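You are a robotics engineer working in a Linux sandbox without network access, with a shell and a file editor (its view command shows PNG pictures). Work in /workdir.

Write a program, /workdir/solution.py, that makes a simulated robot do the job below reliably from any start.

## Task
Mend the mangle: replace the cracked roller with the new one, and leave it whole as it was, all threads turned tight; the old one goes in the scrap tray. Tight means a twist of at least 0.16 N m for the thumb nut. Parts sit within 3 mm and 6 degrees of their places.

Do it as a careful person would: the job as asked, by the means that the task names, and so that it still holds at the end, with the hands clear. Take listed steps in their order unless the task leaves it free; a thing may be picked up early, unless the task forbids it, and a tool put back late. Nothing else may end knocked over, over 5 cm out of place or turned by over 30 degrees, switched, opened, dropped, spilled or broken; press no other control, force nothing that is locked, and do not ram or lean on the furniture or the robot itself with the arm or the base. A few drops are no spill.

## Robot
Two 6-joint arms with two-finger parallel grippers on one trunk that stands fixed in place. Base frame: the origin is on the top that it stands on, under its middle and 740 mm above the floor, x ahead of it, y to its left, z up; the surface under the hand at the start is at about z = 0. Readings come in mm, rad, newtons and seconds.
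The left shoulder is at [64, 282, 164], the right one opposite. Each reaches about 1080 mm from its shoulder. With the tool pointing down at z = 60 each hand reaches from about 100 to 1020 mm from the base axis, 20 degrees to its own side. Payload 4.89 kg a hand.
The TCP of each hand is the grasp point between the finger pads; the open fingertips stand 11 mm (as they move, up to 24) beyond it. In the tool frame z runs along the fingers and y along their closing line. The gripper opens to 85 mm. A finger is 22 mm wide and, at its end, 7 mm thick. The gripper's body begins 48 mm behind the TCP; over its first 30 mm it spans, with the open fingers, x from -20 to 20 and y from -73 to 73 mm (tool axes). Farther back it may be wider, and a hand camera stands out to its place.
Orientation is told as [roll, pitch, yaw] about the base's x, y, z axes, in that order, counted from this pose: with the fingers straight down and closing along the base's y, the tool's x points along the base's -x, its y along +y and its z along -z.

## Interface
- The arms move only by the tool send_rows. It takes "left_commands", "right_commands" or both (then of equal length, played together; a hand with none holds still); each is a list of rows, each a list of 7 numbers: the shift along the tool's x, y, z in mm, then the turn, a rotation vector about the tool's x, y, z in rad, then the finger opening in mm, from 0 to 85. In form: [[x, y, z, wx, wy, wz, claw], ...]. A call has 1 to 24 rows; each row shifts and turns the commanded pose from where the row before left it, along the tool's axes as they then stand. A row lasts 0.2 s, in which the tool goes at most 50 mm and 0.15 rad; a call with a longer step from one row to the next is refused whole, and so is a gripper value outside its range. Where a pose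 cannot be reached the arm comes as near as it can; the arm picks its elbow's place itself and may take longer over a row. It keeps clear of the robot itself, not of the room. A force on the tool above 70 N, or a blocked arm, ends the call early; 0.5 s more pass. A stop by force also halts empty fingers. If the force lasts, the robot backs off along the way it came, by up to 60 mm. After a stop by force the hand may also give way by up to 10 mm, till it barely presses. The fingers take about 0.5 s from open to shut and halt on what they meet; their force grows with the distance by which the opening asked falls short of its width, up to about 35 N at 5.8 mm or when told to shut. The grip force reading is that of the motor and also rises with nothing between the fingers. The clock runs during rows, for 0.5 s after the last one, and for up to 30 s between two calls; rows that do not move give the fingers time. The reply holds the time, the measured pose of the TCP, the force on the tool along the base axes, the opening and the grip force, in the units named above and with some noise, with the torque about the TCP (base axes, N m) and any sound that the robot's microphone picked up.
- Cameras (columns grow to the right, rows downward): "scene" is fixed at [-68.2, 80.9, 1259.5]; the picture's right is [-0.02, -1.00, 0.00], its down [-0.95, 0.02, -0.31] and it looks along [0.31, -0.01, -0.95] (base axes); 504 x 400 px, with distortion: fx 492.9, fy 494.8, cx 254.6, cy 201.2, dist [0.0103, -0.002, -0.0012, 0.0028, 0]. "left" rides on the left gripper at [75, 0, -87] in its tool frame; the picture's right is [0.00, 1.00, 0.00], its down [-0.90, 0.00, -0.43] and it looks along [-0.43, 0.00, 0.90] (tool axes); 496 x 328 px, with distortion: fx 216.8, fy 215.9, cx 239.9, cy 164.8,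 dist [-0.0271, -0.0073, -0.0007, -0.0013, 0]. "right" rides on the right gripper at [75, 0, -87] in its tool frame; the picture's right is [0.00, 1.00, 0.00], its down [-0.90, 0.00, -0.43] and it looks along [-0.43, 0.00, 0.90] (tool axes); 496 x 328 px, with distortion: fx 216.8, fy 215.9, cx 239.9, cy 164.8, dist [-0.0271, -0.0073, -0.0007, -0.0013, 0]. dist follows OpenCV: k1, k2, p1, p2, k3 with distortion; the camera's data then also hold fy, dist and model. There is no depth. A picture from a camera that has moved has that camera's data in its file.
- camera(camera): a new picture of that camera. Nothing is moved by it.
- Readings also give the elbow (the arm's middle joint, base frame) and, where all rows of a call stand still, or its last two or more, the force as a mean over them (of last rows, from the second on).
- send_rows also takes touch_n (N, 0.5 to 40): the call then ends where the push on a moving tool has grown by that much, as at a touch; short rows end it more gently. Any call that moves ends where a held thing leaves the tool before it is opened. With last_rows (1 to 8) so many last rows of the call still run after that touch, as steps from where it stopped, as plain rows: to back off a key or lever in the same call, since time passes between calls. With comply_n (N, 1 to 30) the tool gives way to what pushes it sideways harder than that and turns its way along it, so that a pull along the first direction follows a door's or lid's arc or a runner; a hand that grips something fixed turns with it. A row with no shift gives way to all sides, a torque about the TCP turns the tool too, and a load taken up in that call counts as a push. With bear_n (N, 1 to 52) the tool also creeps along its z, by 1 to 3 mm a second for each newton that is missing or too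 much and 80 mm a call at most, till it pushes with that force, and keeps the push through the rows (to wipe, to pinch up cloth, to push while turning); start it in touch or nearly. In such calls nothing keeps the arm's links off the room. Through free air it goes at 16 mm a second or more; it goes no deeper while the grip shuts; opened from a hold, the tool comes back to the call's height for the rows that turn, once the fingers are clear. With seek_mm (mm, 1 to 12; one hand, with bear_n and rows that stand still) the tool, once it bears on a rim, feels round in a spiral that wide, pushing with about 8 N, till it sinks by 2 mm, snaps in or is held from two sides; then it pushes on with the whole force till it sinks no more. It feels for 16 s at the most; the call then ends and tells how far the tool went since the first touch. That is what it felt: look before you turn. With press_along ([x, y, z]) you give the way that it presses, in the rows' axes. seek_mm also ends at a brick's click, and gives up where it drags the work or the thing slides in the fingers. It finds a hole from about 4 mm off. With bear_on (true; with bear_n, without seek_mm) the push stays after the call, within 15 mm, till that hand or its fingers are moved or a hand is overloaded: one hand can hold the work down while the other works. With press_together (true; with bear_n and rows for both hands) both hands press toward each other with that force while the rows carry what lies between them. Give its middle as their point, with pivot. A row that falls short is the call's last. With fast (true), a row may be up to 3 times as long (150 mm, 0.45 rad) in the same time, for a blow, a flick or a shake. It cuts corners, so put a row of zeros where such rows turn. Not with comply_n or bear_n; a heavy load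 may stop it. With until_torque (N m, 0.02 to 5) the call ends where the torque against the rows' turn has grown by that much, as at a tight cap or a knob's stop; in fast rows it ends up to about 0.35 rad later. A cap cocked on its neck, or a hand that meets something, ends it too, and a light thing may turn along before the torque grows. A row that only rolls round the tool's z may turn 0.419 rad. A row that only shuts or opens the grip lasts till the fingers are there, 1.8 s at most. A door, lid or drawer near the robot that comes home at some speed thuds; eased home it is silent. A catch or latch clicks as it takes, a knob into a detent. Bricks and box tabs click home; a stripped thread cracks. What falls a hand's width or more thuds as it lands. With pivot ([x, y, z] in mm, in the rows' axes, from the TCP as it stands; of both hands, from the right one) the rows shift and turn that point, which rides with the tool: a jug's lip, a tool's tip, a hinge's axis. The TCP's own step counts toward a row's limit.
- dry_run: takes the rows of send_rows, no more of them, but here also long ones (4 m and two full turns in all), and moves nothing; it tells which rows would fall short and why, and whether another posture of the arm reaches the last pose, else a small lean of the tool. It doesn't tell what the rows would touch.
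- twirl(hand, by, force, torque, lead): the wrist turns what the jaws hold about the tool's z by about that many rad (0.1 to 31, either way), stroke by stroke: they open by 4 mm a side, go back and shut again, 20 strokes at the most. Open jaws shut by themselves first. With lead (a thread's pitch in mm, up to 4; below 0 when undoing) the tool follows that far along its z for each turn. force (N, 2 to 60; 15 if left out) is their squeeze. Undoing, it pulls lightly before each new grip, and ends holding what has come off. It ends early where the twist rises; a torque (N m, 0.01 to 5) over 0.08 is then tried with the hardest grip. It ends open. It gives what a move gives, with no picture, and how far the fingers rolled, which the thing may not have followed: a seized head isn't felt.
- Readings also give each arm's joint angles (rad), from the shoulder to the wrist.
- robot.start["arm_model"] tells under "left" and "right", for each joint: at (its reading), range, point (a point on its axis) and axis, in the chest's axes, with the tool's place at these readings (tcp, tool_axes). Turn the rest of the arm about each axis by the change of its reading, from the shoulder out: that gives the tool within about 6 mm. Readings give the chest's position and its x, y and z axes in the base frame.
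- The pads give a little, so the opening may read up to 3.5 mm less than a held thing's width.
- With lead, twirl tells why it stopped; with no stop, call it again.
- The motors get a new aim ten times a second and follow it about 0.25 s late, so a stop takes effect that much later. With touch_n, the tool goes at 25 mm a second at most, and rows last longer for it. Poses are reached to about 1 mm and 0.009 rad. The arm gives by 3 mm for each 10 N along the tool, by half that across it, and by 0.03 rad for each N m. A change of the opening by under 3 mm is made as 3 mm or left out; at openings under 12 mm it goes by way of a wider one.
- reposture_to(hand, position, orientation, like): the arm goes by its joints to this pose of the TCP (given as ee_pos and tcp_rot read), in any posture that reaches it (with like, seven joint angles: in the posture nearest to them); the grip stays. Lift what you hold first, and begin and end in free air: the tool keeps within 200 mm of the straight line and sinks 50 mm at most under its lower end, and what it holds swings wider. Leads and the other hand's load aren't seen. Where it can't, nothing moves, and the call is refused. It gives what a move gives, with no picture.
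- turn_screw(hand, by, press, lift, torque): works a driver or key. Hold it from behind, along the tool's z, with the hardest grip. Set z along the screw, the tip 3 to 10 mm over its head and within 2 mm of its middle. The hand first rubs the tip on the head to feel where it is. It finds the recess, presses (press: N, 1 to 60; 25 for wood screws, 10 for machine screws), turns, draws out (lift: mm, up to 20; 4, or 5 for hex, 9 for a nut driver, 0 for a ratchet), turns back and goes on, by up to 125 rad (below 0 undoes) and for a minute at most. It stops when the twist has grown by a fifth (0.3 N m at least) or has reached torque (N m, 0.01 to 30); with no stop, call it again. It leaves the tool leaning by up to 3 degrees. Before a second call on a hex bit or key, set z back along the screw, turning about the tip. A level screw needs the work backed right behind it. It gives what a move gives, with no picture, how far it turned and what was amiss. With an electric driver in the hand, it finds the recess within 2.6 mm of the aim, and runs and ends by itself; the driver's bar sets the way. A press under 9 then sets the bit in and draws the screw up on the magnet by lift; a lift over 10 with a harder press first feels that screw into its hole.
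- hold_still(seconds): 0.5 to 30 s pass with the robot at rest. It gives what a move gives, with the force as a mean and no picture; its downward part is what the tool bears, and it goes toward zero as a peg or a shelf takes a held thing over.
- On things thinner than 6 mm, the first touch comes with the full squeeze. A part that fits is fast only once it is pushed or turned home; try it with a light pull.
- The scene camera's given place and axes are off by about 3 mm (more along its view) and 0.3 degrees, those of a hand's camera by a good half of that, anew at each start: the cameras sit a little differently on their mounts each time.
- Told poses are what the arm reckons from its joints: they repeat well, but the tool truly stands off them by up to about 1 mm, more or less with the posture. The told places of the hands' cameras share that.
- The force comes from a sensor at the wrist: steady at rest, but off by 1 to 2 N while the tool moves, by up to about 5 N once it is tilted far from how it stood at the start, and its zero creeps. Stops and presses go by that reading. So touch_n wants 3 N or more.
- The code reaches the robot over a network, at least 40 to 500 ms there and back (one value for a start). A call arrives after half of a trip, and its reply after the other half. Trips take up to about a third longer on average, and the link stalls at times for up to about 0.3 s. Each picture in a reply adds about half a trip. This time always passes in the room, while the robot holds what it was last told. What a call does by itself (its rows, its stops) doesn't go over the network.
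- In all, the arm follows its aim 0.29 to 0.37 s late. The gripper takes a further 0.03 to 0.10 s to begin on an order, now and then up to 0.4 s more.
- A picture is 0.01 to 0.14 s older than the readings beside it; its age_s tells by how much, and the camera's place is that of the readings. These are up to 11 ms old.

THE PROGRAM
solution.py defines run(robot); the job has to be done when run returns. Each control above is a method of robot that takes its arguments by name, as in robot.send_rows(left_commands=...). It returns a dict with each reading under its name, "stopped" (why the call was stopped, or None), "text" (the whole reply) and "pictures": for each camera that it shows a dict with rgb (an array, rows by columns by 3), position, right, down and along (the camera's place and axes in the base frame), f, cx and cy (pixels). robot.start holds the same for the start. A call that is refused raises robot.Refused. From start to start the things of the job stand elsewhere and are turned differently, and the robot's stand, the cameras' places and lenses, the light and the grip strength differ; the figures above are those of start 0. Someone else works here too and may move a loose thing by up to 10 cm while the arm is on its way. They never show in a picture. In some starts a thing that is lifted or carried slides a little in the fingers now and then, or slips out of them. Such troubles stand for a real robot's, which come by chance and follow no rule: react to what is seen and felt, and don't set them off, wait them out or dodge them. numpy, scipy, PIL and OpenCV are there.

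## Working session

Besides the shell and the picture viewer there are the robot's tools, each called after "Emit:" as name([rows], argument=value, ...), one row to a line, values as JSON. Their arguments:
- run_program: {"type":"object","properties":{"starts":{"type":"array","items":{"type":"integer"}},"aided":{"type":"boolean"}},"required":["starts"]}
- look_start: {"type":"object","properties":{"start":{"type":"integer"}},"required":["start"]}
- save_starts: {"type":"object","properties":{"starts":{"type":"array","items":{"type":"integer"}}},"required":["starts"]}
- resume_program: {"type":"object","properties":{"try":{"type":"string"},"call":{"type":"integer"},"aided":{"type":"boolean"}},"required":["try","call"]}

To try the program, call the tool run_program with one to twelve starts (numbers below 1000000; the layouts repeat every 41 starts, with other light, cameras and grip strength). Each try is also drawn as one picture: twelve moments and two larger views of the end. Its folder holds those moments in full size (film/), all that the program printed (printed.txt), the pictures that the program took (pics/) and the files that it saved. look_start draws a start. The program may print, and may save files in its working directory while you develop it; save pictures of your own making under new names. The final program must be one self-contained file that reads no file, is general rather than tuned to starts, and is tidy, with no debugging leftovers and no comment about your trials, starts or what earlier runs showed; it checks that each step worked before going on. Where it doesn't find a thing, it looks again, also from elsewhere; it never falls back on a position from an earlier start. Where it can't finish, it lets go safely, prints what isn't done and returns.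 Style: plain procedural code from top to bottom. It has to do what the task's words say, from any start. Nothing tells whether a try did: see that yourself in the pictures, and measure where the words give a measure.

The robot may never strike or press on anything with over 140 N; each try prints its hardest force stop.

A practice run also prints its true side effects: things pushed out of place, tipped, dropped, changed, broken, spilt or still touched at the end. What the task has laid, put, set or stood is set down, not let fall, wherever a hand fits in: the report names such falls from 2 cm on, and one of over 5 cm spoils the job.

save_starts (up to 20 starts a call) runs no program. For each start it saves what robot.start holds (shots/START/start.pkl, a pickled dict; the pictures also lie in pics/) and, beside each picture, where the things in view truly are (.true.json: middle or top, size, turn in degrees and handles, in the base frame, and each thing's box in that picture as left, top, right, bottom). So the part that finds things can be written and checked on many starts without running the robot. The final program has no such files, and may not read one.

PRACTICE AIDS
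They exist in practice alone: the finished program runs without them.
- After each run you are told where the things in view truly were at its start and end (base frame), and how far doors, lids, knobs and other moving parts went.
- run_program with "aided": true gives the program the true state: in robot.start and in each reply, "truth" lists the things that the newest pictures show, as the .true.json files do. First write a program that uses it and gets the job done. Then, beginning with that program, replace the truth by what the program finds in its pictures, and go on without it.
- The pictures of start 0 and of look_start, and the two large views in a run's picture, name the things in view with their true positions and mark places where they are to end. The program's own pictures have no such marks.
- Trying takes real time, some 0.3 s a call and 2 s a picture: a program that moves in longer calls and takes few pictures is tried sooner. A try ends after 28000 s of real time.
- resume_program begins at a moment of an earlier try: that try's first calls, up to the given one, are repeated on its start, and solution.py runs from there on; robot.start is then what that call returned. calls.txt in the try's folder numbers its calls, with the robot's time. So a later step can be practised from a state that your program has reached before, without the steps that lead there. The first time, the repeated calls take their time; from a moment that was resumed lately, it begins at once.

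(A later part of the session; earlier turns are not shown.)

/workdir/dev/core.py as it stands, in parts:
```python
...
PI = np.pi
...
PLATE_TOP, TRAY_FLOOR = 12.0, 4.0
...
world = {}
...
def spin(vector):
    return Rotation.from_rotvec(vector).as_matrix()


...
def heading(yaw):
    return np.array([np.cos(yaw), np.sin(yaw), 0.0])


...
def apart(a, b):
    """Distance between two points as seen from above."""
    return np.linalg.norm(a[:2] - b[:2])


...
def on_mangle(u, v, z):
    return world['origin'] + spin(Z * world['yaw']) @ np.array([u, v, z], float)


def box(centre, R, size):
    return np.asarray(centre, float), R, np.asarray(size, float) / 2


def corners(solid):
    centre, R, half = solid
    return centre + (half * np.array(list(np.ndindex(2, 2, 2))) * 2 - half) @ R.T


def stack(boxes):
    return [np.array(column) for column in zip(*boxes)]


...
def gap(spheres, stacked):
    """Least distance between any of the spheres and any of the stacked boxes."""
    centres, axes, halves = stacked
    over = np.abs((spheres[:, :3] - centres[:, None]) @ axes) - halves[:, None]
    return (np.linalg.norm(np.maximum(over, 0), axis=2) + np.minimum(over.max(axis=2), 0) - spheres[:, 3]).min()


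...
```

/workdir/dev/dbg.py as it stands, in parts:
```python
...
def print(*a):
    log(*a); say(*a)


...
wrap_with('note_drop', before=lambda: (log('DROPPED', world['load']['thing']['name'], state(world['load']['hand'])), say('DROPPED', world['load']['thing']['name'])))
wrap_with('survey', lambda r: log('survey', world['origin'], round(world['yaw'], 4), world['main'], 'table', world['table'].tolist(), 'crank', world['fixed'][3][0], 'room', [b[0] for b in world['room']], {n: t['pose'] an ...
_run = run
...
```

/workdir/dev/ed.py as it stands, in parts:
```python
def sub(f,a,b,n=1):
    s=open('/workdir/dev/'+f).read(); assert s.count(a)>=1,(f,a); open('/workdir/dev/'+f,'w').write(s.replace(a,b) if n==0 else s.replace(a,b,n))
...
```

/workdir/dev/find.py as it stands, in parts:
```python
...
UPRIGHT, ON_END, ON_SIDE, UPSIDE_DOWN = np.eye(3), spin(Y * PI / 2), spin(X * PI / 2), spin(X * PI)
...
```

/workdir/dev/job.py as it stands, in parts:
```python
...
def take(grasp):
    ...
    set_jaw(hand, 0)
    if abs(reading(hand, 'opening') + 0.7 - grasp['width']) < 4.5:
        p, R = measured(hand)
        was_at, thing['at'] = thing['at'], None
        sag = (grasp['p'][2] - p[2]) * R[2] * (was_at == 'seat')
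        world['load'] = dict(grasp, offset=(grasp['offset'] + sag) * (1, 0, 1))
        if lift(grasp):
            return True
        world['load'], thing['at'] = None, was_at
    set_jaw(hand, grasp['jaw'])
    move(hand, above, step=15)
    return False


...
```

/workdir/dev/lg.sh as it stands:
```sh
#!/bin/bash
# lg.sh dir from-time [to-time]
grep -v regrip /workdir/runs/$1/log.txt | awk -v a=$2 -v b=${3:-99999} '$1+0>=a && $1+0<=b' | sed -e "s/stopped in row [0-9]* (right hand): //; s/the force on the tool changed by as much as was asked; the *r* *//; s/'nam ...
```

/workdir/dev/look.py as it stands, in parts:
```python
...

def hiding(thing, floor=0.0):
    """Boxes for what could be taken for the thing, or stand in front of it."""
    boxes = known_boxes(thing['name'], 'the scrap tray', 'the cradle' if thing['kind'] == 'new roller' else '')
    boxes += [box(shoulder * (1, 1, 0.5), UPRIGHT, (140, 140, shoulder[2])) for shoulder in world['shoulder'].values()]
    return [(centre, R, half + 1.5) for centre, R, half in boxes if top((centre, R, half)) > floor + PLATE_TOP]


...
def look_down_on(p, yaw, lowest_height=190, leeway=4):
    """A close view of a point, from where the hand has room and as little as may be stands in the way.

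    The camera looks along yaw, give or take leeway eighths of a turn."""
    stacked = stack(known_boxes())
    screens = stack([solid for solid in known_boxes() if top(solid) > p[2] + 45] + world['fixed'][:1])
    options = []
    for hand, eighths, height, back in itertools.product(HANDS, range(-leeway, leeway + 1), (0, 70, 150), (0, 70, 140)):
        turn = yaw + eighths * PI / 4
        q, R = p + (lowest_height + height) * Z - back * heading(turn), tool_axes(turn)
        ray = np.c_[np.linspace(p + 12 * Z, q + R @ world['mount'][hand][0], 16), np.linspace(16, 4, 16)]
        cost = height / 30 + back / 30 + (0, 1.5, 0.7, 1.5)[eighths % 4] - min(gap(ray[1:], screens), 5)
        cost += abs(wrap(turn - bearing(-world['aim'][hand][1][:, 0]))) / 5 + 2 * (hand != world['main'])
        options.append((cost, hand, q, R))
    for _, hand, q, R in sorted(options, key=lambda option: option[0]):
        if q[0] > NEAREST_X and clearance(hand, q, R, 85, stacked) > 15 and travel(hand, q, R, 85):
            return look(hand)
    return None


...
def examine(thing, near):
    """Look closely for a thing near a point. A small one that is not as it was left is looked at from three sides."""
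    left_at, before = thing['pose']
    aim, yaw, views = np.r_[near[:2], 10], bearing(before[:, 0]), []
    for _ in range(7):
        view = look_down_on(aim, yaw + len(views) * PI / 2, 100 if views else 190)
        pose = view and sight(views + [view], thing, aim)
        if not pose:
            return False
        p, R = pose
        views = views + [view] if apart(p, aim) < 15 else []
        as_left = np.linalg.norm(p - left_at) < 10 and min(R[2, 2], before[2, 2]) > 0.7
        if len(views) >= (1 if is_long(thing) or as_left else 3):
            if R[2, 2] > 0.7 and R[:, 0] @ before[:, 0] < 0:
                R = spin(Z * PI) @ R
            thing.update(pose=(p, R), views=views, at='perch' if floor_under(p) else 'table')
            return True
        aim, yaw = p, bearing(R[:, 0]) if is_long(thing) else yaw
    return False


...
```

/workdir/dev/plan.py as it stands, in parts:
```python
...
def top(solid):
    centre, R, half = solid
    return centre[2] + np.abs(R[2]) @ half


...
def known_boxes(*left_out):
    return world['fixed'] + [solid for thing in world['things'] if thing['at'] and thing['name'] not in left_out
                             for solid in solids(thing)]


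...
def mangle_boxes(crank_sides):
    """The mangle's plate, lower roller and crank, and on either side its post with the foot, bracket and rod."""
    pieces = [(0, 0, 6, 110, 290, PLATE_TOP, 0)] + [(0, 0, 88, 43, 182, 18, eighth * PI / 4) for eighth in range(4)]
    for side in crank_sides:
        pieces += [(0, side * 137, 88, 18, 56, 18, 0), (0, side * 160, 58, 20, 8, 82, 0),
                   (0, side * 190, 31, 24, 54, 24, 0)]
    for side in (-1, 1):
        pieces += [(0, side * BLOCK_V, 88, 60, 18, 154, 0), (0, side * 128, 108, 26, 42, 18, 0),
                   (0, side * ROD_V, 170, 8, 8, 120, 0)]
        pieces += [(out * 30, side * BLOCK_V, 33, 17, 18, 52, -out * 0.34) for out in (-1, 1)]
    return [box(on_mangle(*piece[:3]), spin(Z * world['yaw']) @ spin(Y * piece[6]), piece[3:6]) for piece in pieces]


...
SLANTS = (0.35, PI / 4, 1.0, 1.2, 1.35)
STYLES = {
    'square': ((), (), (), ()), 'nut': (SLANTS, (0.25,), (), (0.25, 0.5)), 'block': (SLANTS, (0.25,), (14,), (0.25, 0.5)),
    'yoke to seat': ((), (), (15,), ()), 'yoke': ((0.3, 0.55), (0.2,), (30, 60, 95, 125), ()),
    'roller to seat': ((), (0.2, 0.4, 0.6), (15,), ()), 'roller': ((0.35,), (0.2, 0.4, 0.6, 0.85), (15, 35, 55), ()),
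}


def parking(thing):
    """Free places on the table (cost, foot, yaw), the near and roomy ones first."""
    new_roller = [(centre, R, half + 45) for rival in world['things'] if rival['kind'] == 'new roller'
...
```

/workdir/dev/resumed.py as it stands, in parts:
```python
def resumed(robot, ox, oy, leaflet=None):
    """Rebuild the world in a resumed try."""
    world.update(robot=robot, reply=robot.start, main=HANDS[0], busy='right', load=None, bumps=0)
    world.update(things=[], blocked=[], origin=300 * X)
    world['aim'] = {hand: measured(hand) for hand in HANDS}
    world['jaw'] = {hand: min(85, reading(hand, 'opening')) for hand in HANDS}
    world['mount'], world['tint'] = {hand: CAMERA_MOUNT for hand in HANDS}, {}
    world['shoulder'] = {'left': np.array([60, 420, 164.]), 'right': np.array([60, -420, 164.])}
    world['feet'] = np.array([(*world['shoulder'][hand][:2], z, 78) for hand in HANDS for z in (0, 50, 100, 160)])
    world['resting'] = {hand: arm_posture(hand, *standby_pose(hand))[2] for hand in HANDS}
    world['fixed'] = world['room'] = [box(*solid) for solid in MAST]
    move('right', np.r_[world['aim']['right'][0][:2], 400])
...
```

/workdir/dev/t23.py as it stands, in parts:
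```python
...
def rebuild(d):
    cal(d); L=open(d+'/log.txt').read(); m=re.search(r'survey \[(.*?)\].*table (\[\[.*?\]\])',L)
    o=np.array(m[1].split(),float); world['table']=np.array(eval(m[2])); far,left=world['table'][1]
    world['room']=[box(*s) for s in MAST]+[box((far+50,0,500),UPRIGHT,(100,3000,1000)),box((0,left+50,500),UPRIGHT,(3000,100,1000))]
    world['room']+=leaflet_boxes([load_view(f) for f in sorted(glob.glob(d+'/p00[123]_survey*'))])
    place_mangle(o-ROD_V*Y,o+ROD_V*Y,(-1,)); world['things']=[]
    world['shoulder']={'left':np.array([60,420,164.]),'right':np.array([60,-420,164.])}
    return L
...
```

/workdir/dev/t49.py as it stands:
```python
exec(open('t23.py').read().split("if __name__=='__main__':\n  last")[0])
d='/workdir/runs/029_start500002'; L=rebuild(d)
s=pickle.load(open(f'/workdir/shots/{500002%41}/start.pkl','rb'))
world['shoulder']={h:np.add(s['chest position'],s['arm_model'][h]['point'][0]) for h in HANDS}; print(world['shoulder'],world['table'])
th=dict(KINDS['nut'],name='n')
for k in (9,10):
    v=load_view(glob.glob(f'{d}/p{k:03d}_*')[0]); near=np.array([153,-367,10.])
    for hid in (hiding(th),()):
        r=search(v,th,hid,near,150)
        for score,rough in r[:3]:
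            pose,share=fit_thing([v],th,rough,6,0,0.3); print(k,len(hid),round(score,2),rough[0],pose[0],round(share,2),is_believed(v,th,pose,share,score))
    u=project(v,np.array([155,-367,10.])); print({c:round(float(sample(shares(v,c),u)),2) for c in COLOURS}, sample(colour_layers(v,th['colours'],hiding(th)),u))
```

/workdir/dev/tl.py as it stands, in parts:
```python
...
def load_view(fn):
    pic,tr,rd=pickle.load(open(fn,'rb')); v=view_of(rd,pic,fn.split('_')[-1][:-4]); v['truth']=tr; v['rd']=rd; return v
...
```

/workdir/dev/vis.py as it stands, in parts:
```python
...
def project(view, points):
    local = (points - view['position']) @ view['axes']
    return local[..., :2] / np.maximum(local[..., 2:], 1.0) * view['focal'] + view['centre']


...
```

```bash
cd /workdir/dev; export OMP_NUM_THREADS=1; W=220 ./lg.sh 029_start500002 100 | head -40; python3 t49.py; ls /workdir/runs/029_start500002 | head -50; sed -n 1,40p t20.py
```

```text
159 == unscrewed right nut
159 == bring right nut table
159 plan right nut table right [348. -87.5 243.5] [0. 0. 0.] jaw 45 off [ 0. 0. 18.5] way [[0, 0, 24]] 0.0s
176 take p6 True r [348.2, -87.6, 267.2] [-0.002, 0, 0.002] F[-0.4, -0.5, -1] op 29.6 
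179 DROPPED right nut r [230.1, -152.1, 289.7] [0, -0.004, 0.002] F[-0.1, 0, 0] op 0.0 heard: thud
191 sight p7 x1 right nut [ 230.2 -152.1 10. ] -> None {'thumb nut', 'centre': [155, -367, 8], 'yaw': -66, 'tilt': 0, 'foot_top_z': [0, 16]} 0.2s
210 route left [320. 260. 480.] [ 152.9 -367.3 270. ] [array([320., 260., 480.]), array([364.1, -62.6, 372. ]), array([ 152.9, -367.3, 270. ])] 0.4s
218 sight p9 x1 right nut [ 152.9 -367.3 10. ] -> None {'thumb nut', 'centre': [155, -367, 8], 'yaw': -66, 'tilt': 0, 'foot_top_z': [0, 16]} 0.2s
222 sight p10 x1 right nut [ 154.2 -365.3 10. ] -> None {'thumb nut', 'centre': [155, -367, 8], 'yaw': -66, 'tilt': 0, 'foot_top_z': [0, 16]} 0.2s
222 route left [ 154.7 -365.6 269.9] [320. 260. 480.] [array([ 154.7, -365.6, 269.9]), array([369.7, -43.9, 378. ]), array([320., 260., 480.])] 0.4s
307 route right [ 230.4 -640. 399. ] [ 164.7 -146.3 200. ] [array([ 230.4, -640. , 399. ]), array([ 326.3, -384. , 295.8]), array([ 164.7, -146.3, 200. ])] 0.3s
316 sight p18 x1 right nut [ 164.7 -146.3 10. ] -> None {'thumb nut', 'centre': [155, -367, 8], 'yaw': -66, 'tilt': 0, 'foot_top_z': [0, 16]} 0.1s
320 sight p19 x1 right nut [ 176. -145. 10.] -> None {'thumb nut', 'centre': [155, -367, 8], 'yaw': -66, 'tilt': 0, 'foot_top_z': [0, 16]} 0.1s
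324 sight p20 x1 right nut [ 148. -149.1 10. ] -> None {'thumb nut', 'centre': [155, -367, 8], 'yaw': -66, 'tilt': 0, 'foot_top_z': [0, 16]} 0.1s
405 sight p25 x1 right nut [ 517.9 -280.7 10. ] -> None {'thumb nut', 'centre': [155, -367, 8], 'yaw': -66, 'tilt': 0, 'foot_top_z': [0, 16]} 0.2s
447 sight p27 x1 right nut [119.2 235.1 10. ] -> None {'thumb nut', 'centre': [348, 187, 217], 'yaw': -90, 'tilt': 0, 'foot_top_z': [209, 225]} 0.1s
451 sight p28 x1 right nut [123.6 230.9 10. ] -> None {'thumb nut', 'centre': [348, 187, 217], 'yaw': -90, 'tilt': 0, 'foot_top_z': [209, 225]} 0.1s
499 sight p30 x1 right nut [415.8 177.4 10. ] -> None {'thumb nut', 'centre': [348, 187, 217], 'yaw': -90, 'tilt': 0, 'foot_top_z': [209, 225]} 0.5s
504 sight p31 x1 right nut [416.6 186.7 10. ] -> None {'thumb nut', 'centre': [348, 187, 217], 'yaw': -90, 'tilt': 0, 'foot_top_z': [209, 225]} 0.5s
582 sight p36 x1 right nut [414.1 146.7 10. ] -> None {'thumb nut', 'centre': [348, 187, 217], 'yaw': -90, 'tilt': 0, 'foot_top_z': [209, 225]} 0.4s
587 sight p37 x1 right nut [416.6 147.9 10. ] -> None {'thumb nut', 'centre': [348, 187, 217], 'yaw': -90, 'tilt': 0, 'foot_top_z': [209, 225]} 0.5s
615 sight p40 x1 right nut [357.9 36.9 10. ] -> None {'thumb nut', 'centre': [348, 187, 217], 'yaw': -90, 'tilt': 0, 'foot_top_z': [209, 225]} 0.4s
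620 sight p41 x1 right nut [357.2 -18.2 10. ] -> None {'thumb nut', 'centre': [348, 187, 217], 'yaw': -90, 'tilt': 0, 'foot_top_z': [209, 225]} 0.4s
625 sight p42 x1 right nut [358.2 29.2 10. ] -> None {'thumb nut', 'centre': [348, 187, 217], 'yaw': -90, 'tilt': 0, 'foot_top_z': [209, 225]} 0.4s
629 sight p43 x1 right nut [358.6 1.3 10. ] -> None {'thumb nut', 'centre': [348, 187, 217], 'yaw': -90, 'tilt': 0, 'foot_top_z': [209, 225]} 0.4s
656 route left [229.7 320.2 400. ] [-30.4 221.3 200. ] [array([229.7, 320.2, 400. ]), array([229.6, 270.8, 312.5]), array([-30.4, 221.3, 225. ])] 0.3s
666 sight p46 x1 right nut [-30.6 291.3 10. ] -> None {'thumb nut', 'centre': [348, 187, 217], 'yaw': -90, 'tilt': 0, 'foot_top_z': [209, 225]} 0.1s
670 sight p47 x1 right nut [-30.7 286.5 10. ] -> None {'thumb nut', 'centre': [348, 187, 217], 'yaw': -90, 'tilt': 0, 'foot_top_z': [209, 225]} 0.1s
702 sight p49 x1 right nut [415.2 117.2 10. ] -> None {'thumb nut', 'centre': [348, 187, 217], 'yaw': -90, 'tilt': 0, 'foot_top_z': [209, 225]} 0.5s
707 sight p50 x1 right nut [416.7 111.2 10. ] -> None {'thumb nut', 'centre': [348, 187, 217], 'yaw': -90, 'tilt': 0, 'foot_top_z': [209, 225]} 0.5s
759 sight p53 x1 right nut [320.3 184.4 10. ] -> None {'thumb nut', 'centre': [348, 187, 217], 'yaw': -90, 'tilt': 0, 'foot_top_z': [209, 225]} 0.2s
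764 sight p54 x1 right nut [316.1 181.4 10. ] -> None {'thumb nut', 'centre': [348, 187, 217], 'yaw': -90, 'tilt': 0, 'foot_top_z': [209, 225]} 0.2s
799 Stopped: right nut is not to be found. Not done: right nut (table), left nut (unscrewed), left nut (table), yoke (table), right block (table), left block (table), cracked roller (tray), new roller (seat), right block
{'right': array([  60. , -420.1,  164. ]), 'left': array([ 60. , 419.9, 164. ])} [[ 131.54 -742.08]
 [ 795.86  846.35]]
9 27 0.39 [ 289.39 -349.33   14.5 ] [ 289.53 -344.46   14.5 ] 0.46 False
9 27 0.36 [ 280.19 -349.33   14.5 ] [ 279.68 -344.49   14.5 ] 0.47 False
9 0 0.98 [ 153.7  -369.27    8.  ] [ 154.14 -367.46    8.  ] 0.73 True
9 0 0.98 [ 153.7  -369.27    8.  ] [ 154.79 -367.5     8.  ] 0.47 True
9 0 0.98 [ 154.02 -369.43    8.  ] [ 154.13 -367.42    8.  ] 0.73 True
{'table': 0.0, 'wood': 0.0, 'brass': 0.0, 'orange': 1.0, 'cream': 0.0, 'glare': 0.0, 'grey': 0.0, 'black': 0.0, 'green': 0.0, 'red': 0.0} [0. 0.]
10 27 0.44 [ 302.53 -361.33   14.5 ] [ 302.26 -361.31   14.5 ] 0.18 False
10 27 0.31 [ 290.13 -356.27   14.5 ] [ 287.87 -356.04   14.5 ] 0.08 False
10 27 0.31 [ 298.06 -366.37    8.  ] [ 295.88 -367.29    8.  ] 0.17 False
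10 0 0.99 [ 154.06 -368.9     8.  ] [ 154.51 -367.93    8.  ] 0.7 True
10 0 0.99 [ 153.89 -369.04    8.  ] [ 154.51 -367.96    8.  ] 0.7 True
10 0 0.99 [ 153.89 -369.04    8.  ] [ 155.16 -367.99    8.  ] 0.45 True
{'table': 0.0, 'wood': 0.0, 'brass': 0.0, 'orange': 1.0, 'cream': 0.0, 'glare': 0.0, 'grey': 0.0, 'black': 0.0, 'green': 0.0, 'red': 0.0} [0. 0.]
calls.txt
film
film.png
log.txt
p001_surveyroom_left.pkl
p002_surveyroom_right.pkl
p003_surveymangle_right.pkl
p004_findrod_right.pkl
p005_findrod_right.pkl
p006_findrod_right.pkl
p007_examine_right.pkl
p008_tour_right.pkl
p009_examine_left.pkl
p010_examine_left.pkl
p011_tour_right.pkl
p012_tour_right.pkl
p013_tour_right.pkl
p014_tour_right.pkl
p015_tour_right.pkl
p016_tour_left.pkl
p017_tour_right.pkl
p018_examine_right.pkl
p019_examine_right.pkl
p020_examine_right.pkl
p021_tour_left.pkl
p022_tour_right.pkl
p023_tour_left.pkl
p024_tour_right.pkl
p025_examine_right.pkl
p026_tour_left.pkl
p027_examine_right.pkl
p028_examine_right.pkl
p029_tour_left.pkl
p030_examine_right.pkl
p031_examine_right.pkl
p032_tour_left.pkl
p033_tour_right.pkl
p034_tour_right.pkl
p035_tour_right.pkl
p036_examine_right.pkl
p037_examine_right.pkl
p038_tour_right.pkl
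p039_tour_right.pkl
p040_examine_right.pkl
p041_examine_right.pkl
p042_examine_right.pkl
p043_examine_right.pkl
p044_tour_right.pkl
p045_tour_left.pkl
p046_examine_left.pkl
import os,re; os.environ['SRC']='core vis mod find plan look'
exec(open('tl.py').read())
world['table']=np.array([[128,-1000],[800,1000.]])
def cal(d):
    world['mount']={h:NOM for h in HANDS}
    for f in sorted(glob.glob(d+'/p00[12]_survey*.pkl')):
        pic,tr,rd=pickle.load(open(f,'rb')); h=f.split('_')[-1][:-4]; calibrate(h,pic); world.setdefault('tint',{})[h]=table_tint(load_view(f))
if __name__=='__main__':
 th=KINDS['nut']
 for d in sorted(glob.glob('/workdir/runs/018*')):
    cal(d); L=open(d+'/log.txt').read().split('\n'); last=None
    for l in L:
        m=re.search(r'sight p(\d+) the \w+ nut',l)
        if m: last=int(m[1])
        m=re.search(r'take p(\d+) True \[',l)
        if m and last and int(m[1])==last+1:
            a,b=[load_view(glob.glob(f'{d}/p{k:03d}*.pkl')[0]) for k in (last,last+1)]
            t=tnear(b,'thumb nut'); c=np.array(t['centre'],float); out=[]
            if t['tilt']<45: H=[(c*(1,1,0)+8*Z,R) for R in (UPRIGHT,UPSIDE_DOWN)]
            else:
                r=[x for x in search(b,th,(),c,30) if abs(x[1][1][2,2])<0.5][0][1]; H=[r,(r[0],spin(PI*Z)@r[1])]
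            for vs in ([a],[b],[a,b]):
                fs=[fit_thing(vs,th,h,6,0,0.3) for h in H]
                if t['tilt']>45: fs.sort(key=lambda f:np.linalg.norm(f[0][0]-c))
                out.append(f"{fs[0][1]:.2f}/{fs[1][1]:.2f}"+(f"({np.linalg.norm(fs[0][0][0]-c):.1f},{np.linalg.norm(fs[1][0][0]-c):.1f})" if t['tilt']>45 else ''))
            print(d[-7:],last,t['tilt'],*out)
```

```bash
cd /workdir/dev; export OMP_NUM_THREADS=1; cat tl.py | head -50; cat > t55.py <<'E'
exec(open('t23.py').read().split("if __name__=='__main__':\n  last")[0])
d='/workdir/runs/029_start500002'; L=rebuild(d)
ims=[]
for k in (8,9,11,12):
    v=load_view(glob.glob(f'{d}/p{k:03d}_*')[0]); im=np.clip(v['rgb'],0,255).astype(np.uint8).copy()
    print(k,v['position'])
    for sh in world['shoulder'].values():
        for r,z in ((75,0),(75,20),(62,100),(62,164),(62,230)):
            pts=np.array([sh*(1,1,0)+r*heading(a)+z*Z for a in np.linspace(0,2*PI,40)])
            if ((pts-v['position'])@v['axes'][:,2]).min()>5: cv2.polylines(im,[project(v,pts).round().astype(np.int32)],False,(255,0,0),1)
    ims.append(cv2.resize(im,None,fx=1.5,fy=1.5))
cv2.imwrite('v.png',np.vstack([np.hstack(ims[:2]),np.hstack(ims[2:])])[...,::-1])
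E
python3 t55.py
```

```text
# test helpers
import sys,glob,pickle,os,time
src=''.join(open(f'/workdir/dev/{n}.py').read() for n in os.environ.get('SRC','core vis mod').split())
exec(src)
np.set_printoptions(suppress=True,linewidth=200,precision=2)
def nominal_from(s,h):
    world['reply']=s; p,R=measured(h); pic=s['pictures'][h]
    return R.T@(pic['position']-p), R.T@np.column_stack([pic['right'],pic['down'],pic['along']])
NOM=(np.array([75,0,-87.]),Rotation.from_euler('xyz',[-25.49,0,90],degrees=True).as_matrix())
def view_of(rd,pic,h):
    world['reply']=rd; v=make_view(pic,h,measured(h),reading(h,'opening')); v['tool']=measured(h); return v
def load_view(fn):
    pic,tr,rd=pickle.load(open(fn,'rb')); v=view_of(rd,pic,fn.split('_')[-1][:-4]); v['truth']=tr; v['rd']=rd; return v
def setup(n):
    s=pickle.load(open(f'/workdir/shots/{n}/start.pkl','rb'))
    world['mount']={h:NOM for h in ('left','right')}
    return s
def overlay(view,model,pose,k=4,box=None,gam=0.7,col=(0,255,0),im=None):
    if im is None: im=cv2.resize((255*(view['rgb'][:,:,::-1].clip(0,255)/255.)**gam).astype(np.uint8),None,fx=k,fy=k,interpolation=cv2.INTER_CUBIC)
    p,R=pose; e=seen_edges(model,(view['position']-p)@R); u=project(view,p+e[:,:3]@R.T); fr=sample(view['free'],u)>0.9
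    for q,f in zip(u,fr): cv2.circle(im,tuple(((q+0.5)*k-0.5).round().astype(int).clip(-9999,9999).tolist()),1,col if f else (0,0,255),-1)
    if box:
        c=project(view,p); x,y=(c*k).astype(int); im=cv2.copyMakeBorder(im,box,box,box,box,0)
        x=int(np.clip(x,0,im.shape[1]-2*box)); y=int(np.clip(y,0,im.shape[0]-2*box)); im=im[y:y+2*box,x:x+2*box]
    return im
def montage(ims,n,out='/workdir/dev/v.png'):
    ims=list(ims)
    while len(ims)%n: ims.append(ims[0]*0)
    cv2.imwrite(out,np.vstack([np.hstack(ims[i:i+n]) for i in range(0,len(ims),n)]))
def label(im,t):
    im=np.ascontiguousarray(im); cv2.putText(im,t,(4,14),0,0.45,(0,255,255),1); return im
def setup_cal(n):
    s=setup(n%41)
    for h in ('left','right'): calibrate(h,s['pictures'][h])
    return s
def tpose(t): return np.array(t['centre'],float),spin(Z*np.radians(t['yaw']))
def tnear(v,name,p=None):
    p=v['tool'][0] if p is None else p
    c=[t for t in v['truth'] if t['name']==name]; return min(c,key=lambda t:np.linalg.norm(np.array(t['centre'])-p)) if c else None
8 [156.25   0.52 488.07]
9 [  78.16 -366.66  356.26]
11 [ 155.05 -317.3   486.97]
12 [355.66   0.78 487.37]
```

View /workdir/dev/v.png

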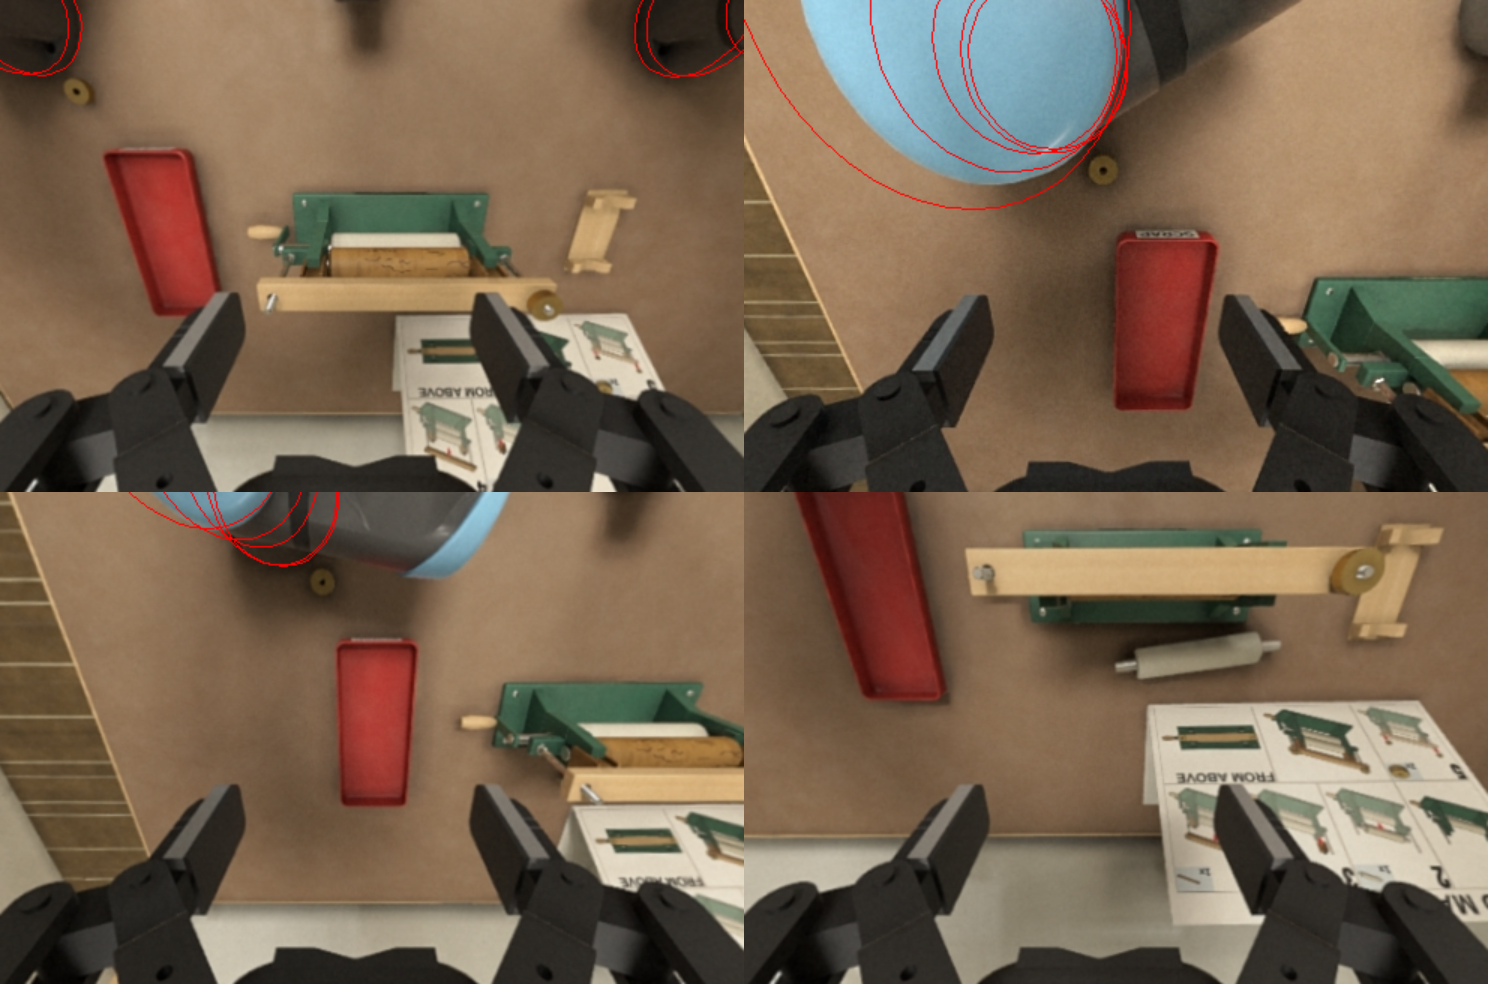

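```bash
cd /workdir/dev; export OMP_NUM_THREADS=1; cat > /tmp/e.py <<'E'
exec(open('/workdir/dev/ed.py').read())
sub('core.py','''def corners(solid):''','''def drum_boxes(centre, R, diameter, length):
    """Four boxes that make up a drum along R's z."""
    return [box(centre, R @ spin(Z * eighth * PI / 4), (diameter, 0.42 * diameter, length)) for eighth in range(4)]


def corners(solid):''')
sub('plan.py','''    pieces = [(0, 0, 6, 110, 290, PLATE_TOP, 0)] + [(0, 0, 88, 43, 182, 18, eighth * PI / 4) for eighth in range(4)]
''','''    pieces, R = [(0, 0, 6, 110, 290, PLATE_TOP, 0)], spin(Z * world['yaw'])
''')
sub('plan.py','''    return [box(on_mangle(*piece[:3]), spin(Z * world['yaw']) @ spin(Y * piece[6]), piece[3:6]) for piece in pieces]
''','''    boxes = [box(on_mangle(*piece[:3]), R @ spin(Y * piece[6]), piece[3:6]) for piece in pieces]
    return boxes + drum_boxes(on_mangle(0, 0, 88), R @ ON_SIDE, 43, 182)
''')
sub('plan.py','''    'square': ((), (), (), ()), 'nut': (SLANTS, (0.25,), (), (0.25, 0.5)), 'block': (SLANTS, (0.25,), (14,), (0.25, 0.5)),
    'yoke to seat': ((), (), (15,), ()), 'yoke': ((0.3, 0.55), (0.2,), (30, 60, 95, 125), ()),
    'roller to seat': ((), (0.2, 0.4, 0.6), (15,), ()), 'roller': ((0.35,), (0.2, 0.4, 0.6, 0.85), (15, 35, 55), ()),
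''','''    'square': ((), (), (), ()),
    'nut': (SLANTS, (0.25,), (), (0.25, 0.5)),
    'block': (SLANTS, (0.25,), (14,), (0.25, 0.5)),
    'yoke': ((0.3, 0.55), (0.2,), (30, 60, 95, 125), ()),
    'yoke to seat': ((), (), (15,), ()),
    'roller': ((0.35,), (0.2, 0.4, 0.6, 0.85), (15, 35, 55), ()),
    'roller to seat': ((), (0.2, 0.4, 0.6), (15,), ()),
''')
sub('look.py','''    boxes += [box(shoulder * (1, 1, 0.5), UPRIGHT, (140, 140, shoulder[2])) for shoulder in world['shoulder'].values()]
''','''    boxes += arm_bases()
''')
sub('look.py','''def hiding(thing''','''def arm_bases():
    return [solid for shoulder in world['shoulder'].values()
            for solid in drum_boxes(shoulder * (1, 1, 0.5), UPRIGHT, 136, shoulder[2])]


def hiding(thing''')
sub('look.py','''    screens = stack([solid for solid in known_boxes() if top(solid) > p[2] + 45] + world['fixed'][:1])
''','''    screens = stack([solid for solid in known_boxes() if top(solid) > p[2] + 45] + world['fixed'][:1] + arm_bases())
''')
sub('look.py','''        ray = np.c_[np.linspace(p + 12 * Z, q + R @ world['mount'][hand][0], 16), np.linspace(16, 4, 16)]
        cost = height / 30 + back / 30 + (0, 1.5, 0.7, 1.5)[eighths % 4] - min(gap(ray[1:], screens), 5)
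''','''        eye = q + R @ world['mount'][hand][0]
        ray = np.c_[np.linspace(p + 12 * Z, eye, 16), np.linspace(16, 4, 16)]
        cost = height / 30 + back / 30 + (0, 1.5, 0.7, 1.5)[eighths % 4] - min(gap(ray[1:], screens), 5)
        cost += 8 * sum(apart(eye, tried) < 70 for tried in world['looked in vain'])
''')
sub('look.py','''        if not pose:
            return False
        p, R = pose
        views = views''','''        if not pose:
            world['looked in vain'] += [view['position']] if view else []
            return False
        p, R = pose
        views = views''')
sub('look.py','''    thing['at'] = None
    if inspect(thing, last):
        return
''','''    thing['at'], world['looked in vain'] = None, []
    if inspect(thing, last):
        return
''')
sub('job.py',"world.update(things=[], blocked=[], origin=300 * X)","world.update({'things': [], 'blocked': [], 'looked in vain': [], 'origin': 300 * X})")
sub('resumed.py',"world.update(things=[], blocked=[], origin=300 * X)","world.update({'things': [], 'blocked': [], 'looked in vain': [], 'origin': 300 * X})")
sub('dbg.py',"'crank', world['fixed'][3][0]","'crank', world['fixed'][1][0]")
E
python3 /tmp/e.py; python3 t49.py; (python3 mock.py $(seq 0 20) > m_a.txt 2>&1 &  python3 mock.py $(seq 21 40) > m_b.txt 2>&1; wait); cat m_a.txt m_b.txt | cut -c1-330
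```

```text
{'right': array([  60. , -420.1,  164. ]), 'left': array([ 60. , 419.9, 164. ])} [[ 131.54 -742.08]
 [ 795.86  846.35]]
9 33 0.99 [ 153.86 -369.27    8.  ] [ 154.16 -367.45    8.  ] 0.73 True
9 33 0.99 [ 153.86 -369.27    8.  ] [ 154.82 -367.49    8.  ] 0.46 True
9 33 0.99 [ 153.65 -369.11    8.  ] [ 154.17 -367.42    8.  ] 0.73 True
9 0 0.98 [ 153.7  -369.27    8.  ] [ 154.14 -367.46    8.  ] 0.73 True
9 0 0.98 [ 153.7  -369.27    8.  ] [ 154.79 -367.5     8.  ] 0.47 True
9 0 0.98 [ 154.02 -369.43    8.  ] [ 154.13 -367.42    8.  ] 0.73 True
{'table': 0.0, 'wood': 0.0, 'brass': 0.0, 'orange': 1.0, 'cream': 0.0, 'glare': 0.0, 'grey': 0.0, 'black': 0.0, 'green': 0.0, 'red': 0.0} [1. 1.]
10 33 0.99 [ 153.96 -368.96    8.  ] [ 155.17 -367.99    8.  ] 0.45 True
10 33 0.99 [ 154.   -369.01    8.  ] [ 155.17 -367.98    8.  ] 0.45 True
10 33 0.99 [ 154.   -369.01    8.  ] [ 154.53 -367.95    8.  ] 0.7 True
10 0 0.99 [ 154.06 -368.9     8.  ] [ 154.51 -367.93    8.  ] 0.7 True
10 0 0.99 [ 153.89 -369.04    8.  ] [ 154.51 -367.96    8.  ] 0.7 True
10 0 0.99 [ 153.89 -369.04    8.  ] [ 155.16 -367.99    8.  ] 0.45 True
{'table': 0.0, 'wood': 0.0, 'brass': 0.0, 'orange': 1.0, 'cream': 0.0, 'glare': 0.0, 'grey': 0.0, 'black': 0.0, 'green': 0.0, 'red': 0.0} [1. 1.]
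0 o [298.  50.] right 88/88 [new roller>seat r e[   0.    0. -157.] off[0. 0. 8.] j58 way[ 0.  0. 45.] 0.0s] park n[ 112. -205.]| n[142.  95.]| y[232. -85.]- b[ 142. -115.]| b[142.   5.]| rows 1334 11s
1 o [ 348. -250.] right 88/-100 [new roller>seat l e[11.  0. -9.] off[-15.  -0.   8.] j58 way[ 0.  0. 45.] 0.2s] (route l [320. 260. 480.]>[380.  -5. 137.] 3 0.4s) (route l [ 348. -265.  183.]>[320. 260. 480.] 3 0.6s) park n[ 152. -205.]| n[152.   5.]| y[ 272. -145.]- b[ 122. -115.]| b[122.  95.]| rows 1390 15s
2 o [348.   0.] right 88/88 (route r [348. 100. 228.]>[680. 125.  92.] 3 0.7s) [new roller>seat l e[ 0.  0. -7.] off[0. 0. 8.] j58 way[ 0.  0. 45.] 0.0s] (route r [680. 125.  95.]>[348. 100. 238.] 3 0.7s) park n[-118. -205.]| n[152.   5.]| y[ 272. -115.]- b[ 152. -115.]| b[332. 125.]| rows 1287 10s
3 o [298.   0.] right 88/88 [new roller>seat l e[ 0.  0. 17.] off[0. 0. 8.] j58 way[ 0.  0. 45.] 0.0s] park n[ 112. -205.]| n[142.  65.]| y[232. -55.]- b[142. -85.]| b[352.  65.]| rows 1387 13s
4 o [248. 150.] right 81/88 [new roller>seat l e[-23.   0. -60.] off[-0.  0. 13.] j58 way[ 0.  0. 45.] 0.1s] park n[ 132. -175.]| n[192. -55.]| y[312. -85.]- b[ 222. -145.]| b[ 222. -235.]| rows 1352 10s
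5 o [248. 150.] right 81/88 [new roller>seat r e[-23.   0. -84.] off[ 0.  0. 13.] j58 way[ 0.  0. 45.] 0.1s] park n[ 132. -175.]| n[132. -85.]| y[ 252. -175.]- b[ 342. -115.]| b[342. -25.]| rows 1288 12s
6 o [348.  50.] right 88/88 [new roller>seat l e[ 0.  0. 32.] off[-15.   0.   8.] j58 way[ 0.  0. 45.] 0.1s] park n[-118. -205.]| n[122. 185.]| y[152. -55.]- b[ 272. -115.]| b[272.   5.]| rows 1310 10s
7 o [348.  50.] right 88/88 [new roller>seat r e[-23.   0. -82.] off[-0.  0. 13.] j58 way[ 0.  0. 45.] 0.2s] park n[-118. -205.]| n[ 152. -175.]| y[ 272. -205.]- b[-118.  215.]| b[362. -55.]- rows 1226 11s
8 o [298.   0.] right 88/88 (route r [298. 100. 228.]>[620. 215.  92.] 3 0.8s) [new roller>seat l e[0. 0. 6.] off[0. 0. 8.] j58 way[ 0.  0. 45.] 0.0s] park n[ 112. -205.]| n[142.  65.]| y[262. -25.]- b[142. -85.]| b[322. 215.]| rows 1398 13s
9 o [298.  50.] right 88/88 [new roller>seat r e[ 23.   0. -93.] off[-0.  0. 13.] j58 way[ 0.  0. 45.] 0.0s] park n[ 112. -205.]| n[142. 125.]| y[232. -85.]- b[ 142. -115.]| b[ 82. 215.]| rows 1330 12s
10 o [298. -50.] right 88/88 [new roller>seat l e[23.  0.  6.] off[-0.  0. 13.] j58 way[ 0.  0. 45.] 0.1s] park n[ 112. -205.]| n[142. 125.]| y[232. -85.]- b[ 142. -115.]| b[142.  35.]| rows 1405 11s
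11 o [348.  50.] right 88/88 [new roller>seat r e[ -23.    0. -171.] off[15. -0. 13.] j58 way[ 0.  0. 45.] 0.6s] park n[-118. -205.]| n[152. 125.]| y[242. -85.]- b[ 122. -205.]| b[122.  35.]| rows 1278 10s
12 o [348. -50.] right 88/88 [new roller>seat r e[   0.    0. -178.] off[0. 0. 8.] j58 way[-40.  -1.  45.] 0.1s] park n[ 122. -205.]| n[-118.  215.]| y[152.  35.]- b[-118. -175.]| b[  2. 215.]- rows 1235 10s
13 o [348.  50.] right 88/88 [new roller>seat r e[ 23.   0. -13.] off[-0.  0. 13.] j58 way[ 0.  0. 45.] 0.0s] park n[-118. -205.]| n[152.  95.]| y[242. -85.]- b[ 122. -205.]| b[122.   5.]| rows 1279 9s
14 o [298. -50.] right 88/88 (route r [298.  50. 228.]>[260. 405.  92.] None 0.9s) [new roller>seat r e[   0.    0. -175.] off[0. 0. 8.] j58 way[ 0.  0. 45.] 0.0s] (route r [ 298. -150.  236.]>[260. 405. 200.] 3 0.4s) park n[ 112. -205.]| n[142. -55.]| y[ 262. -205.]- b[ 352. -115.]| b[-38. 455.]| rows 1287 11s
15 o [298.   0.] right 88/88 [new roller>seat r e[   0.    0. -127.] off[15. -0.  8.] j58 way[ 0.  0. 45.] 0.1s] park n[ 112. -205.]| n[142. 125.]| y[232. -85.]- b[ 142. -115.]| b[112. 215.]| rows 1347 14s
16 o [348.  50.] right 88/88 [new roller>seat r e[  0.   0. -74.] off[0. 0. 8.] j58 way[ 0.  0. 45.] 0.0s] park n[-118. -205.]| n[152. -55.]| y[ 272. -175.]- b[ 122. -205.]| b[  2. 215.]- rows 1251 9s
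17 o [298.   0.] right 88/88 [new roller>seat r e[  0.   0. -11.] off[-15.   0.   8.] j58 way[ 0.  0. 45.] 0.2s] park n[ 112. -205.]| n[142.  35.]| y[232. -85.]- b[ 142. -115.]| b[352.  35.]| rows 1278 12s
18 o [ 348. -250.] right 88/-100 [new roller>seat r e[   0.    0. -163.] off[15. -0.  8.] j58 way[ 0.  0. 45.] 0.1s] park n[ 152. -205.]| n[152. 125.]| y[272.   5.]- b[152. -85.]| b[152.  35.]| rows 1223 8s
19 o [348.  50.] right 88/88 [new roller>seat l e[-11.   0.  -4.] off[-0.  0.  8.] j58 way[ 0.  0. 45.] 0.4s] park n[-118. -205.]| n[152.  35.]| y[ 242. -145.]- b[ 122. -205.]| b[152. -55.]| rows 1333 10s
20 o [298.   0.] right 88/88 [new roller>seat r e[-23.   0.  66.] off[ 0.  0. 13.] j58 way[ 0.  0. 45.] 0.1s] park n[ 112. -205.]| n[142. 125.]| y[232. -85.]- b[ 142. -115.]| b[ 82. 215.]| rows 1319 11s
21 o [348.  50.] right 88/88 [new roller>seat l e[0. 0. 9.] off[0. 0. 8.] j58 way[ 0.  0. 45.] 0.0s] park n[-118. -205.]| n[152.  65.]| y[ 242. -115.]- b[ 122. -205.]| b[152. -25.]| rows 1312 10s
22 o [348.  50.] right 88/88 [new roller>seat r e[  0.   0. 174.] off[0. 0. 8.] j58 way[ 0.  0. 45.] 0.0s] park n[-118. -205.]| n[152.  95.]| y[242. -85.]- b[ 122. -205.]| b[122.   5.]| rows 1230 9s
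23 o [348.  50.] right 88/88 [new roller>seat l e[-11.   0. -25.] off[-0.  0.  8.] j58 way[ 0.  0. 45.] 0.3s] park n[-118. -205.]| n[152.   5.]| y[272.   5.]- b[ 152. -115.]| b[ 122. -205.]| rows 1287 10s
24 o [348.  50.] right 88/88 [new roller>seat l e[0. 0. 7.] off[0. 0. 8.] j58 way[ 0.  0. 45.] 0.0s] park n[-118. -205.]| n[152.  95.]| y[242. -85.]- b[ 122. -205.]| b[122.   5.]| rows 1367 9s
25 o [298.  50.] right 88/88 [new roller>seat r e[   0.    0. -145.] off[15. -0.  8.] j58 way[ 0.  0. 45.] 0.0s] park n[ 112. -205.]| n[142. 125.]| y[232. -85.]- b[ 142. -115.]| b[142.  35.]| rows 1335 11s
26 o [348.  50.] right 88/88 [new roller>seat l e[  0.   0. -14.] off[0. 0. 8.] j58 way[ 0.  0. 45.] 0.0s] park n[-118. -205.]| n[152.  65.]| y[272. -55.]- b[ 152. -115.]| b[152. -25.]| rows 1331 10s
27 o [348.  50.] right 88/88 [new roller>seat r e[   0.    0. -152.] off[0. 0. 8.] j58 way[ 0.  0. 45.] 0.0s] park n[-118. -205.]| n[152.  95.]| y[242. -85.]- b[ 122. -205.]| b[122.   5.]| rows 1294 10s
28 o [348.  50.] right 88/88 [new roller>seat r e[   0.    0. -165.] off[0. 0. 8.] j58 way[ 0.  0. 45.] 0.0s] park n[-118. -205.]| n[152. -25.]| y[ 242. -145.]- b[ 122. -205.]| b[ 152. -115.]| rows 1242 9s
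29 o [298. -50.] right 88/88 [new roller>seat r e[   0.    0. -175.] off[0. 0. 8.] j58 way[ 0.  0. 45.] 0.0s] (route r [335. 369.  74.]>[298. -50. 205.] 3 1.1s) park n[ 112. -205.]| n[142. 125.]| y[232. -85.]- b[ 142. -115.]| b[ -8. 215.]- rows 1294 12s
30 o [348. -50.] right 88/88 [new roller>seat none 0.1s] [new roller>table r e[  0.   0. -81.] off[55. -0.  8.] j58 way[ 0.  0. 45.] 1.0s] [new roller>seat r e[ 0.  0. 90.] off[0. 0. 8.] j58 way[ 0.  0. 45.] 0.0s] park n[ 122. -205.]| n[-118.  215.]| y[ 242. -205.]- b[ 122. -115.]| b[  2. 215.]- n[152. 125.]- rows 1360 13s
31 o [248. 150.] right 81/88 (route r [248. 287. 268.]>[380. 365.  66.] None 0.3s) [new roller>seat r e[  0.   0. -91.] off[0. 0. 8.] j58 way[ 0.  0. 45.] 0.0s] park n[ 102. -205.]| n[132. 215.]| y[ 252. -385.]- b[ 12. 215.]- b[ 342. -205.]| rows 1275 11s
32 o [198. 200.] right 47/-100 [new roller>seat none 0.1s] [new roller>table r e[   0.    0. -100.] off[35.  0.  8.] j58 way[ 0.  0. 45.] 0.2s] [new roller>seat r e[ 0.  0. 90.] off[0. 0. 8.] j58 way[ 0.  0. 45.] 0.0s] park n[ 122. -205.]| n[272. -25.]| y[ 242. -265.]- b[ 362. -115.]| b[362. -25.]| n[ 362. -325.]- rows 1303 10s
33 o [248. 250.] right 33/5 [new roller>seat none 0.1s] [new roller>table r e[ -36.  -16. -173.] off[ 5.  0. 21.] j58 way[ 0.  0. 45.] 0.4s] [new roller>seat r e[ 0. -0. 90.] off[0. 0. 8.] j58 way[ 0.  0. 45.] 0.0s] park n[ 132. -175.]| n[132.  95.]| y[252. -55.]- b[132. -85.]| b[132.   5.]| n[342. -25.]- rows 1520 12s
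34 o [298.   0.] right 88/88 [new roller>seat l e[0. 0. 6.] off[0. 0. 8.] j58 way[ 0.  0. 45.] 0.0s] park n[ 112. -205.]| n[142. -25.]| y[ 262. -175.]- b[ 142. -115.]| b[352. -25.]| rows 1394 13s
35 o [298. -50.] right 88/88 [new roller>seat r e[ 0.  0. -1.] off[0. 0. 8.] j58 way[ 0.  0. 45.] 0.0s] park n[ 112. -205.]| n[142.  95.]| y[ 232. -115.]- b[ 142. -115.]| b[112. 215.]| rows 1242 10s
36 o [298.   0.] right 88/88 [new roller>seat l e[0. 0. 9.] off[0. 0. 8.] j58 way[ 0.  0. 45.] 0.0s] park n[ 112. -205.]| n[142.  95.]| y[232. -85.]- b[ 142. -115.]| b[142.   5.]| rows 1430 11s
37 o [248. 250.] right 33/6 [new roller>seat none 0.1s] [new roller>table r e[  0.  20. -75.] off[52.  0. 27.] j58 way[ 0.  0. 45.] 0.7s] [new roller>seat r e[ 0. -0. 90.] off[0. 0. 8.] j58 way[ 0.  0. 45.] 0.0s] park n[ 132. -175.]| n[252. -85.]| y[ 342. -115.]- b[ 222. -175.]| b[ 252. -265.]| n[ 312. -445.]- rows 1314 10s
38 o [ 348. -250.] right 88/-100 [new roller>seat l e[11.  0. 12.] off[0. 0. 8.] j58 way[ 0.  0. 45.] 0.4s] (route l [320. 260. 480.]>[350.  -5. 137.] 3 0.3s) (route l [ 348. -250.  183.]>[320. 260. 480.] 3 0.4s) park n[ 152. -205.]| n[152.  95.]| y[ 242. -115.]- b[ 122. -115.]| b[122.   5.]- rows 1374 13s
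39 o [298.   0.] right 88/88 [new roller>seat r e[-23.   0.   9.] off[-15.   0.  13.] j58 way[-6. 40. 45.] 0.1s] park n[ 112. -205.]| n[142. -55.]| y[ 262. -175.]- b[ 352. -115.]| b[ 352. -205.]| rows 1222 11s
40 o [348.  50.] right 88/88 [new roller>seat r e[-23.   0.  -6.] off[-0.  0. 13.] j58 way[-40.   4.  45.] 0.1s] (route r [302. 268.  78.]>[348.  50. 210.] None 0.7s) (route r [302. 268.  78.]>[ 320. -260.  480.] 3 1.3s) park n[-118. -205.]| n[152.  35.]| y[242. -55.]- b[ 122. -205.]| b[152. -55.]| rows 1293 11s
```

```bash
cd /workdir/dev; grep -c . m_a.txt m_b.txt; grep -c '!!!!' m_a.txt m_b.txt; grep -n "looked in vain" *.py | cut -c1-140; for s in 500011 500000 500002; do echo == $s; grep -n -B2 -A3 hold_still /workdir/runs/029_start$s/calls.txt | cut -c1-130 | tail -14; W=200 ./lg.sh 029_start$s 0 | grep -E "lay_down|DROPPED|== bring|Stopped" | tail -14; done
```

```text
m_a.txt:21
m_b.txt:20
m_a.txt:0
m_b.txt:0
job.py:284:    world.update({'things': [], 'blocked': [], 'looked in vain': [], 'origin': 300 * X})
look.py:60:        cost += 8 * sum(apart(eye, tried) < 70 for tried in world['looked in vain'])
look.py:130:            world['looked in vain'] += [view['position']] if view else []
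look.py:187:    thing['at'], world['looked in vain'] = None, []
resumed.py:6:    world.update({'things': [], 'blocked': [], 'looked in vain': [], 'origin': 300 * X})
== 500011
144-144 302.7 s send_rows
145-145 304.0 s send_rows
146:146 308.6 s hold_still
147-147 310.2 s send_rows
148-148 311.4 s send_rows
149-149 312.5 s send_rows
156 == bring right nut table
181 lay_down True [ 230. -149.4 8. ] [0.2 0.3 0.1]
283 == bring left nut table
304 DROPPED left nut r [499.3, -0.6, 211.1] [-0.003, 0.003, -0.004] F[0.3, -0.3, -0.5] op 0.0 heard: thud
343 Stopped: left nut lies where it cannot be taken. Not done: left nut (table), yoke (table), right block (table), left block (table), cracked roller (tray), new roller (seat), right block (seat), le
== 500000
141-141 292.3 s send_rows
142-142 294.3 s send_rows
143:143 298.9 s hold_still
144-144 300.4 s send_rows
145-145 301.5 s send_rows
146-146 302.4 s send_rows
--
309-309 588.6 s send_rows
310-310 591.0 s send_rows
311:311 595.5 s hold_still
312-312 597.0 s send_rows
313-313 598.1 s send_rows
314-314 599.1 s send_rows
294 DROPPED left nut r [439.8, 69.4, 291.4] [0.004, 0.005, 0] F[-0.7, -1.5, -0.4] op 0.0 heard: thud
325 == bring yoke table
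353 lay_down True [500. -19.8 8. ] [0.3 0.5 0.2]
356 == bring right block table
382 lay_down True [590. 70.2 27. ] [0.8 0.1 0.1]
385 == bring left block table
412 lay_down True [590. -19.8 27. ] [-0.3 -0.9 0. ]
414 == bring cracked roller tray
450 lay_down True [ 268.3 -195.5 25. ] [0.3 0.1 0.5]
486 == bring new roller seat
529 == bring right block seat
566 == bring left block seat
591 DROPPED left block r [350.9, 169.3, 264.5] [0.002, 0.002, 1.098] F[-0.3, -0.5, 0.4] op 0.0 heard: thud
956 Stopped: left block lies where it cannot be taken. Not done: left block (seat), yoke (seat), right nut (seat), right nut (tightened), left nut (seat), left nut (tightened)
== 500002
84-84 177.3 s send_rows
85-85 178.9 s send_rows
86:86 183.7 s hold_still
87-87 185.4 s send_rows
88-88 186.9 s send_rows
89-89 188.1 s send_rows
159 == bring right nut table
179 DROPPED right nut r [230.1, -152.1, 289.7] [0, -0.004, 0.002] F[-0.1, 0, 0] op 0.0 heard: thud
799 Stopped: right nut is not to be found. Not done: right nut (table), left nut (unscrewed), left nut (table), yoke (table), right block (table), left block (table), cracked roller (tray), new roller
```

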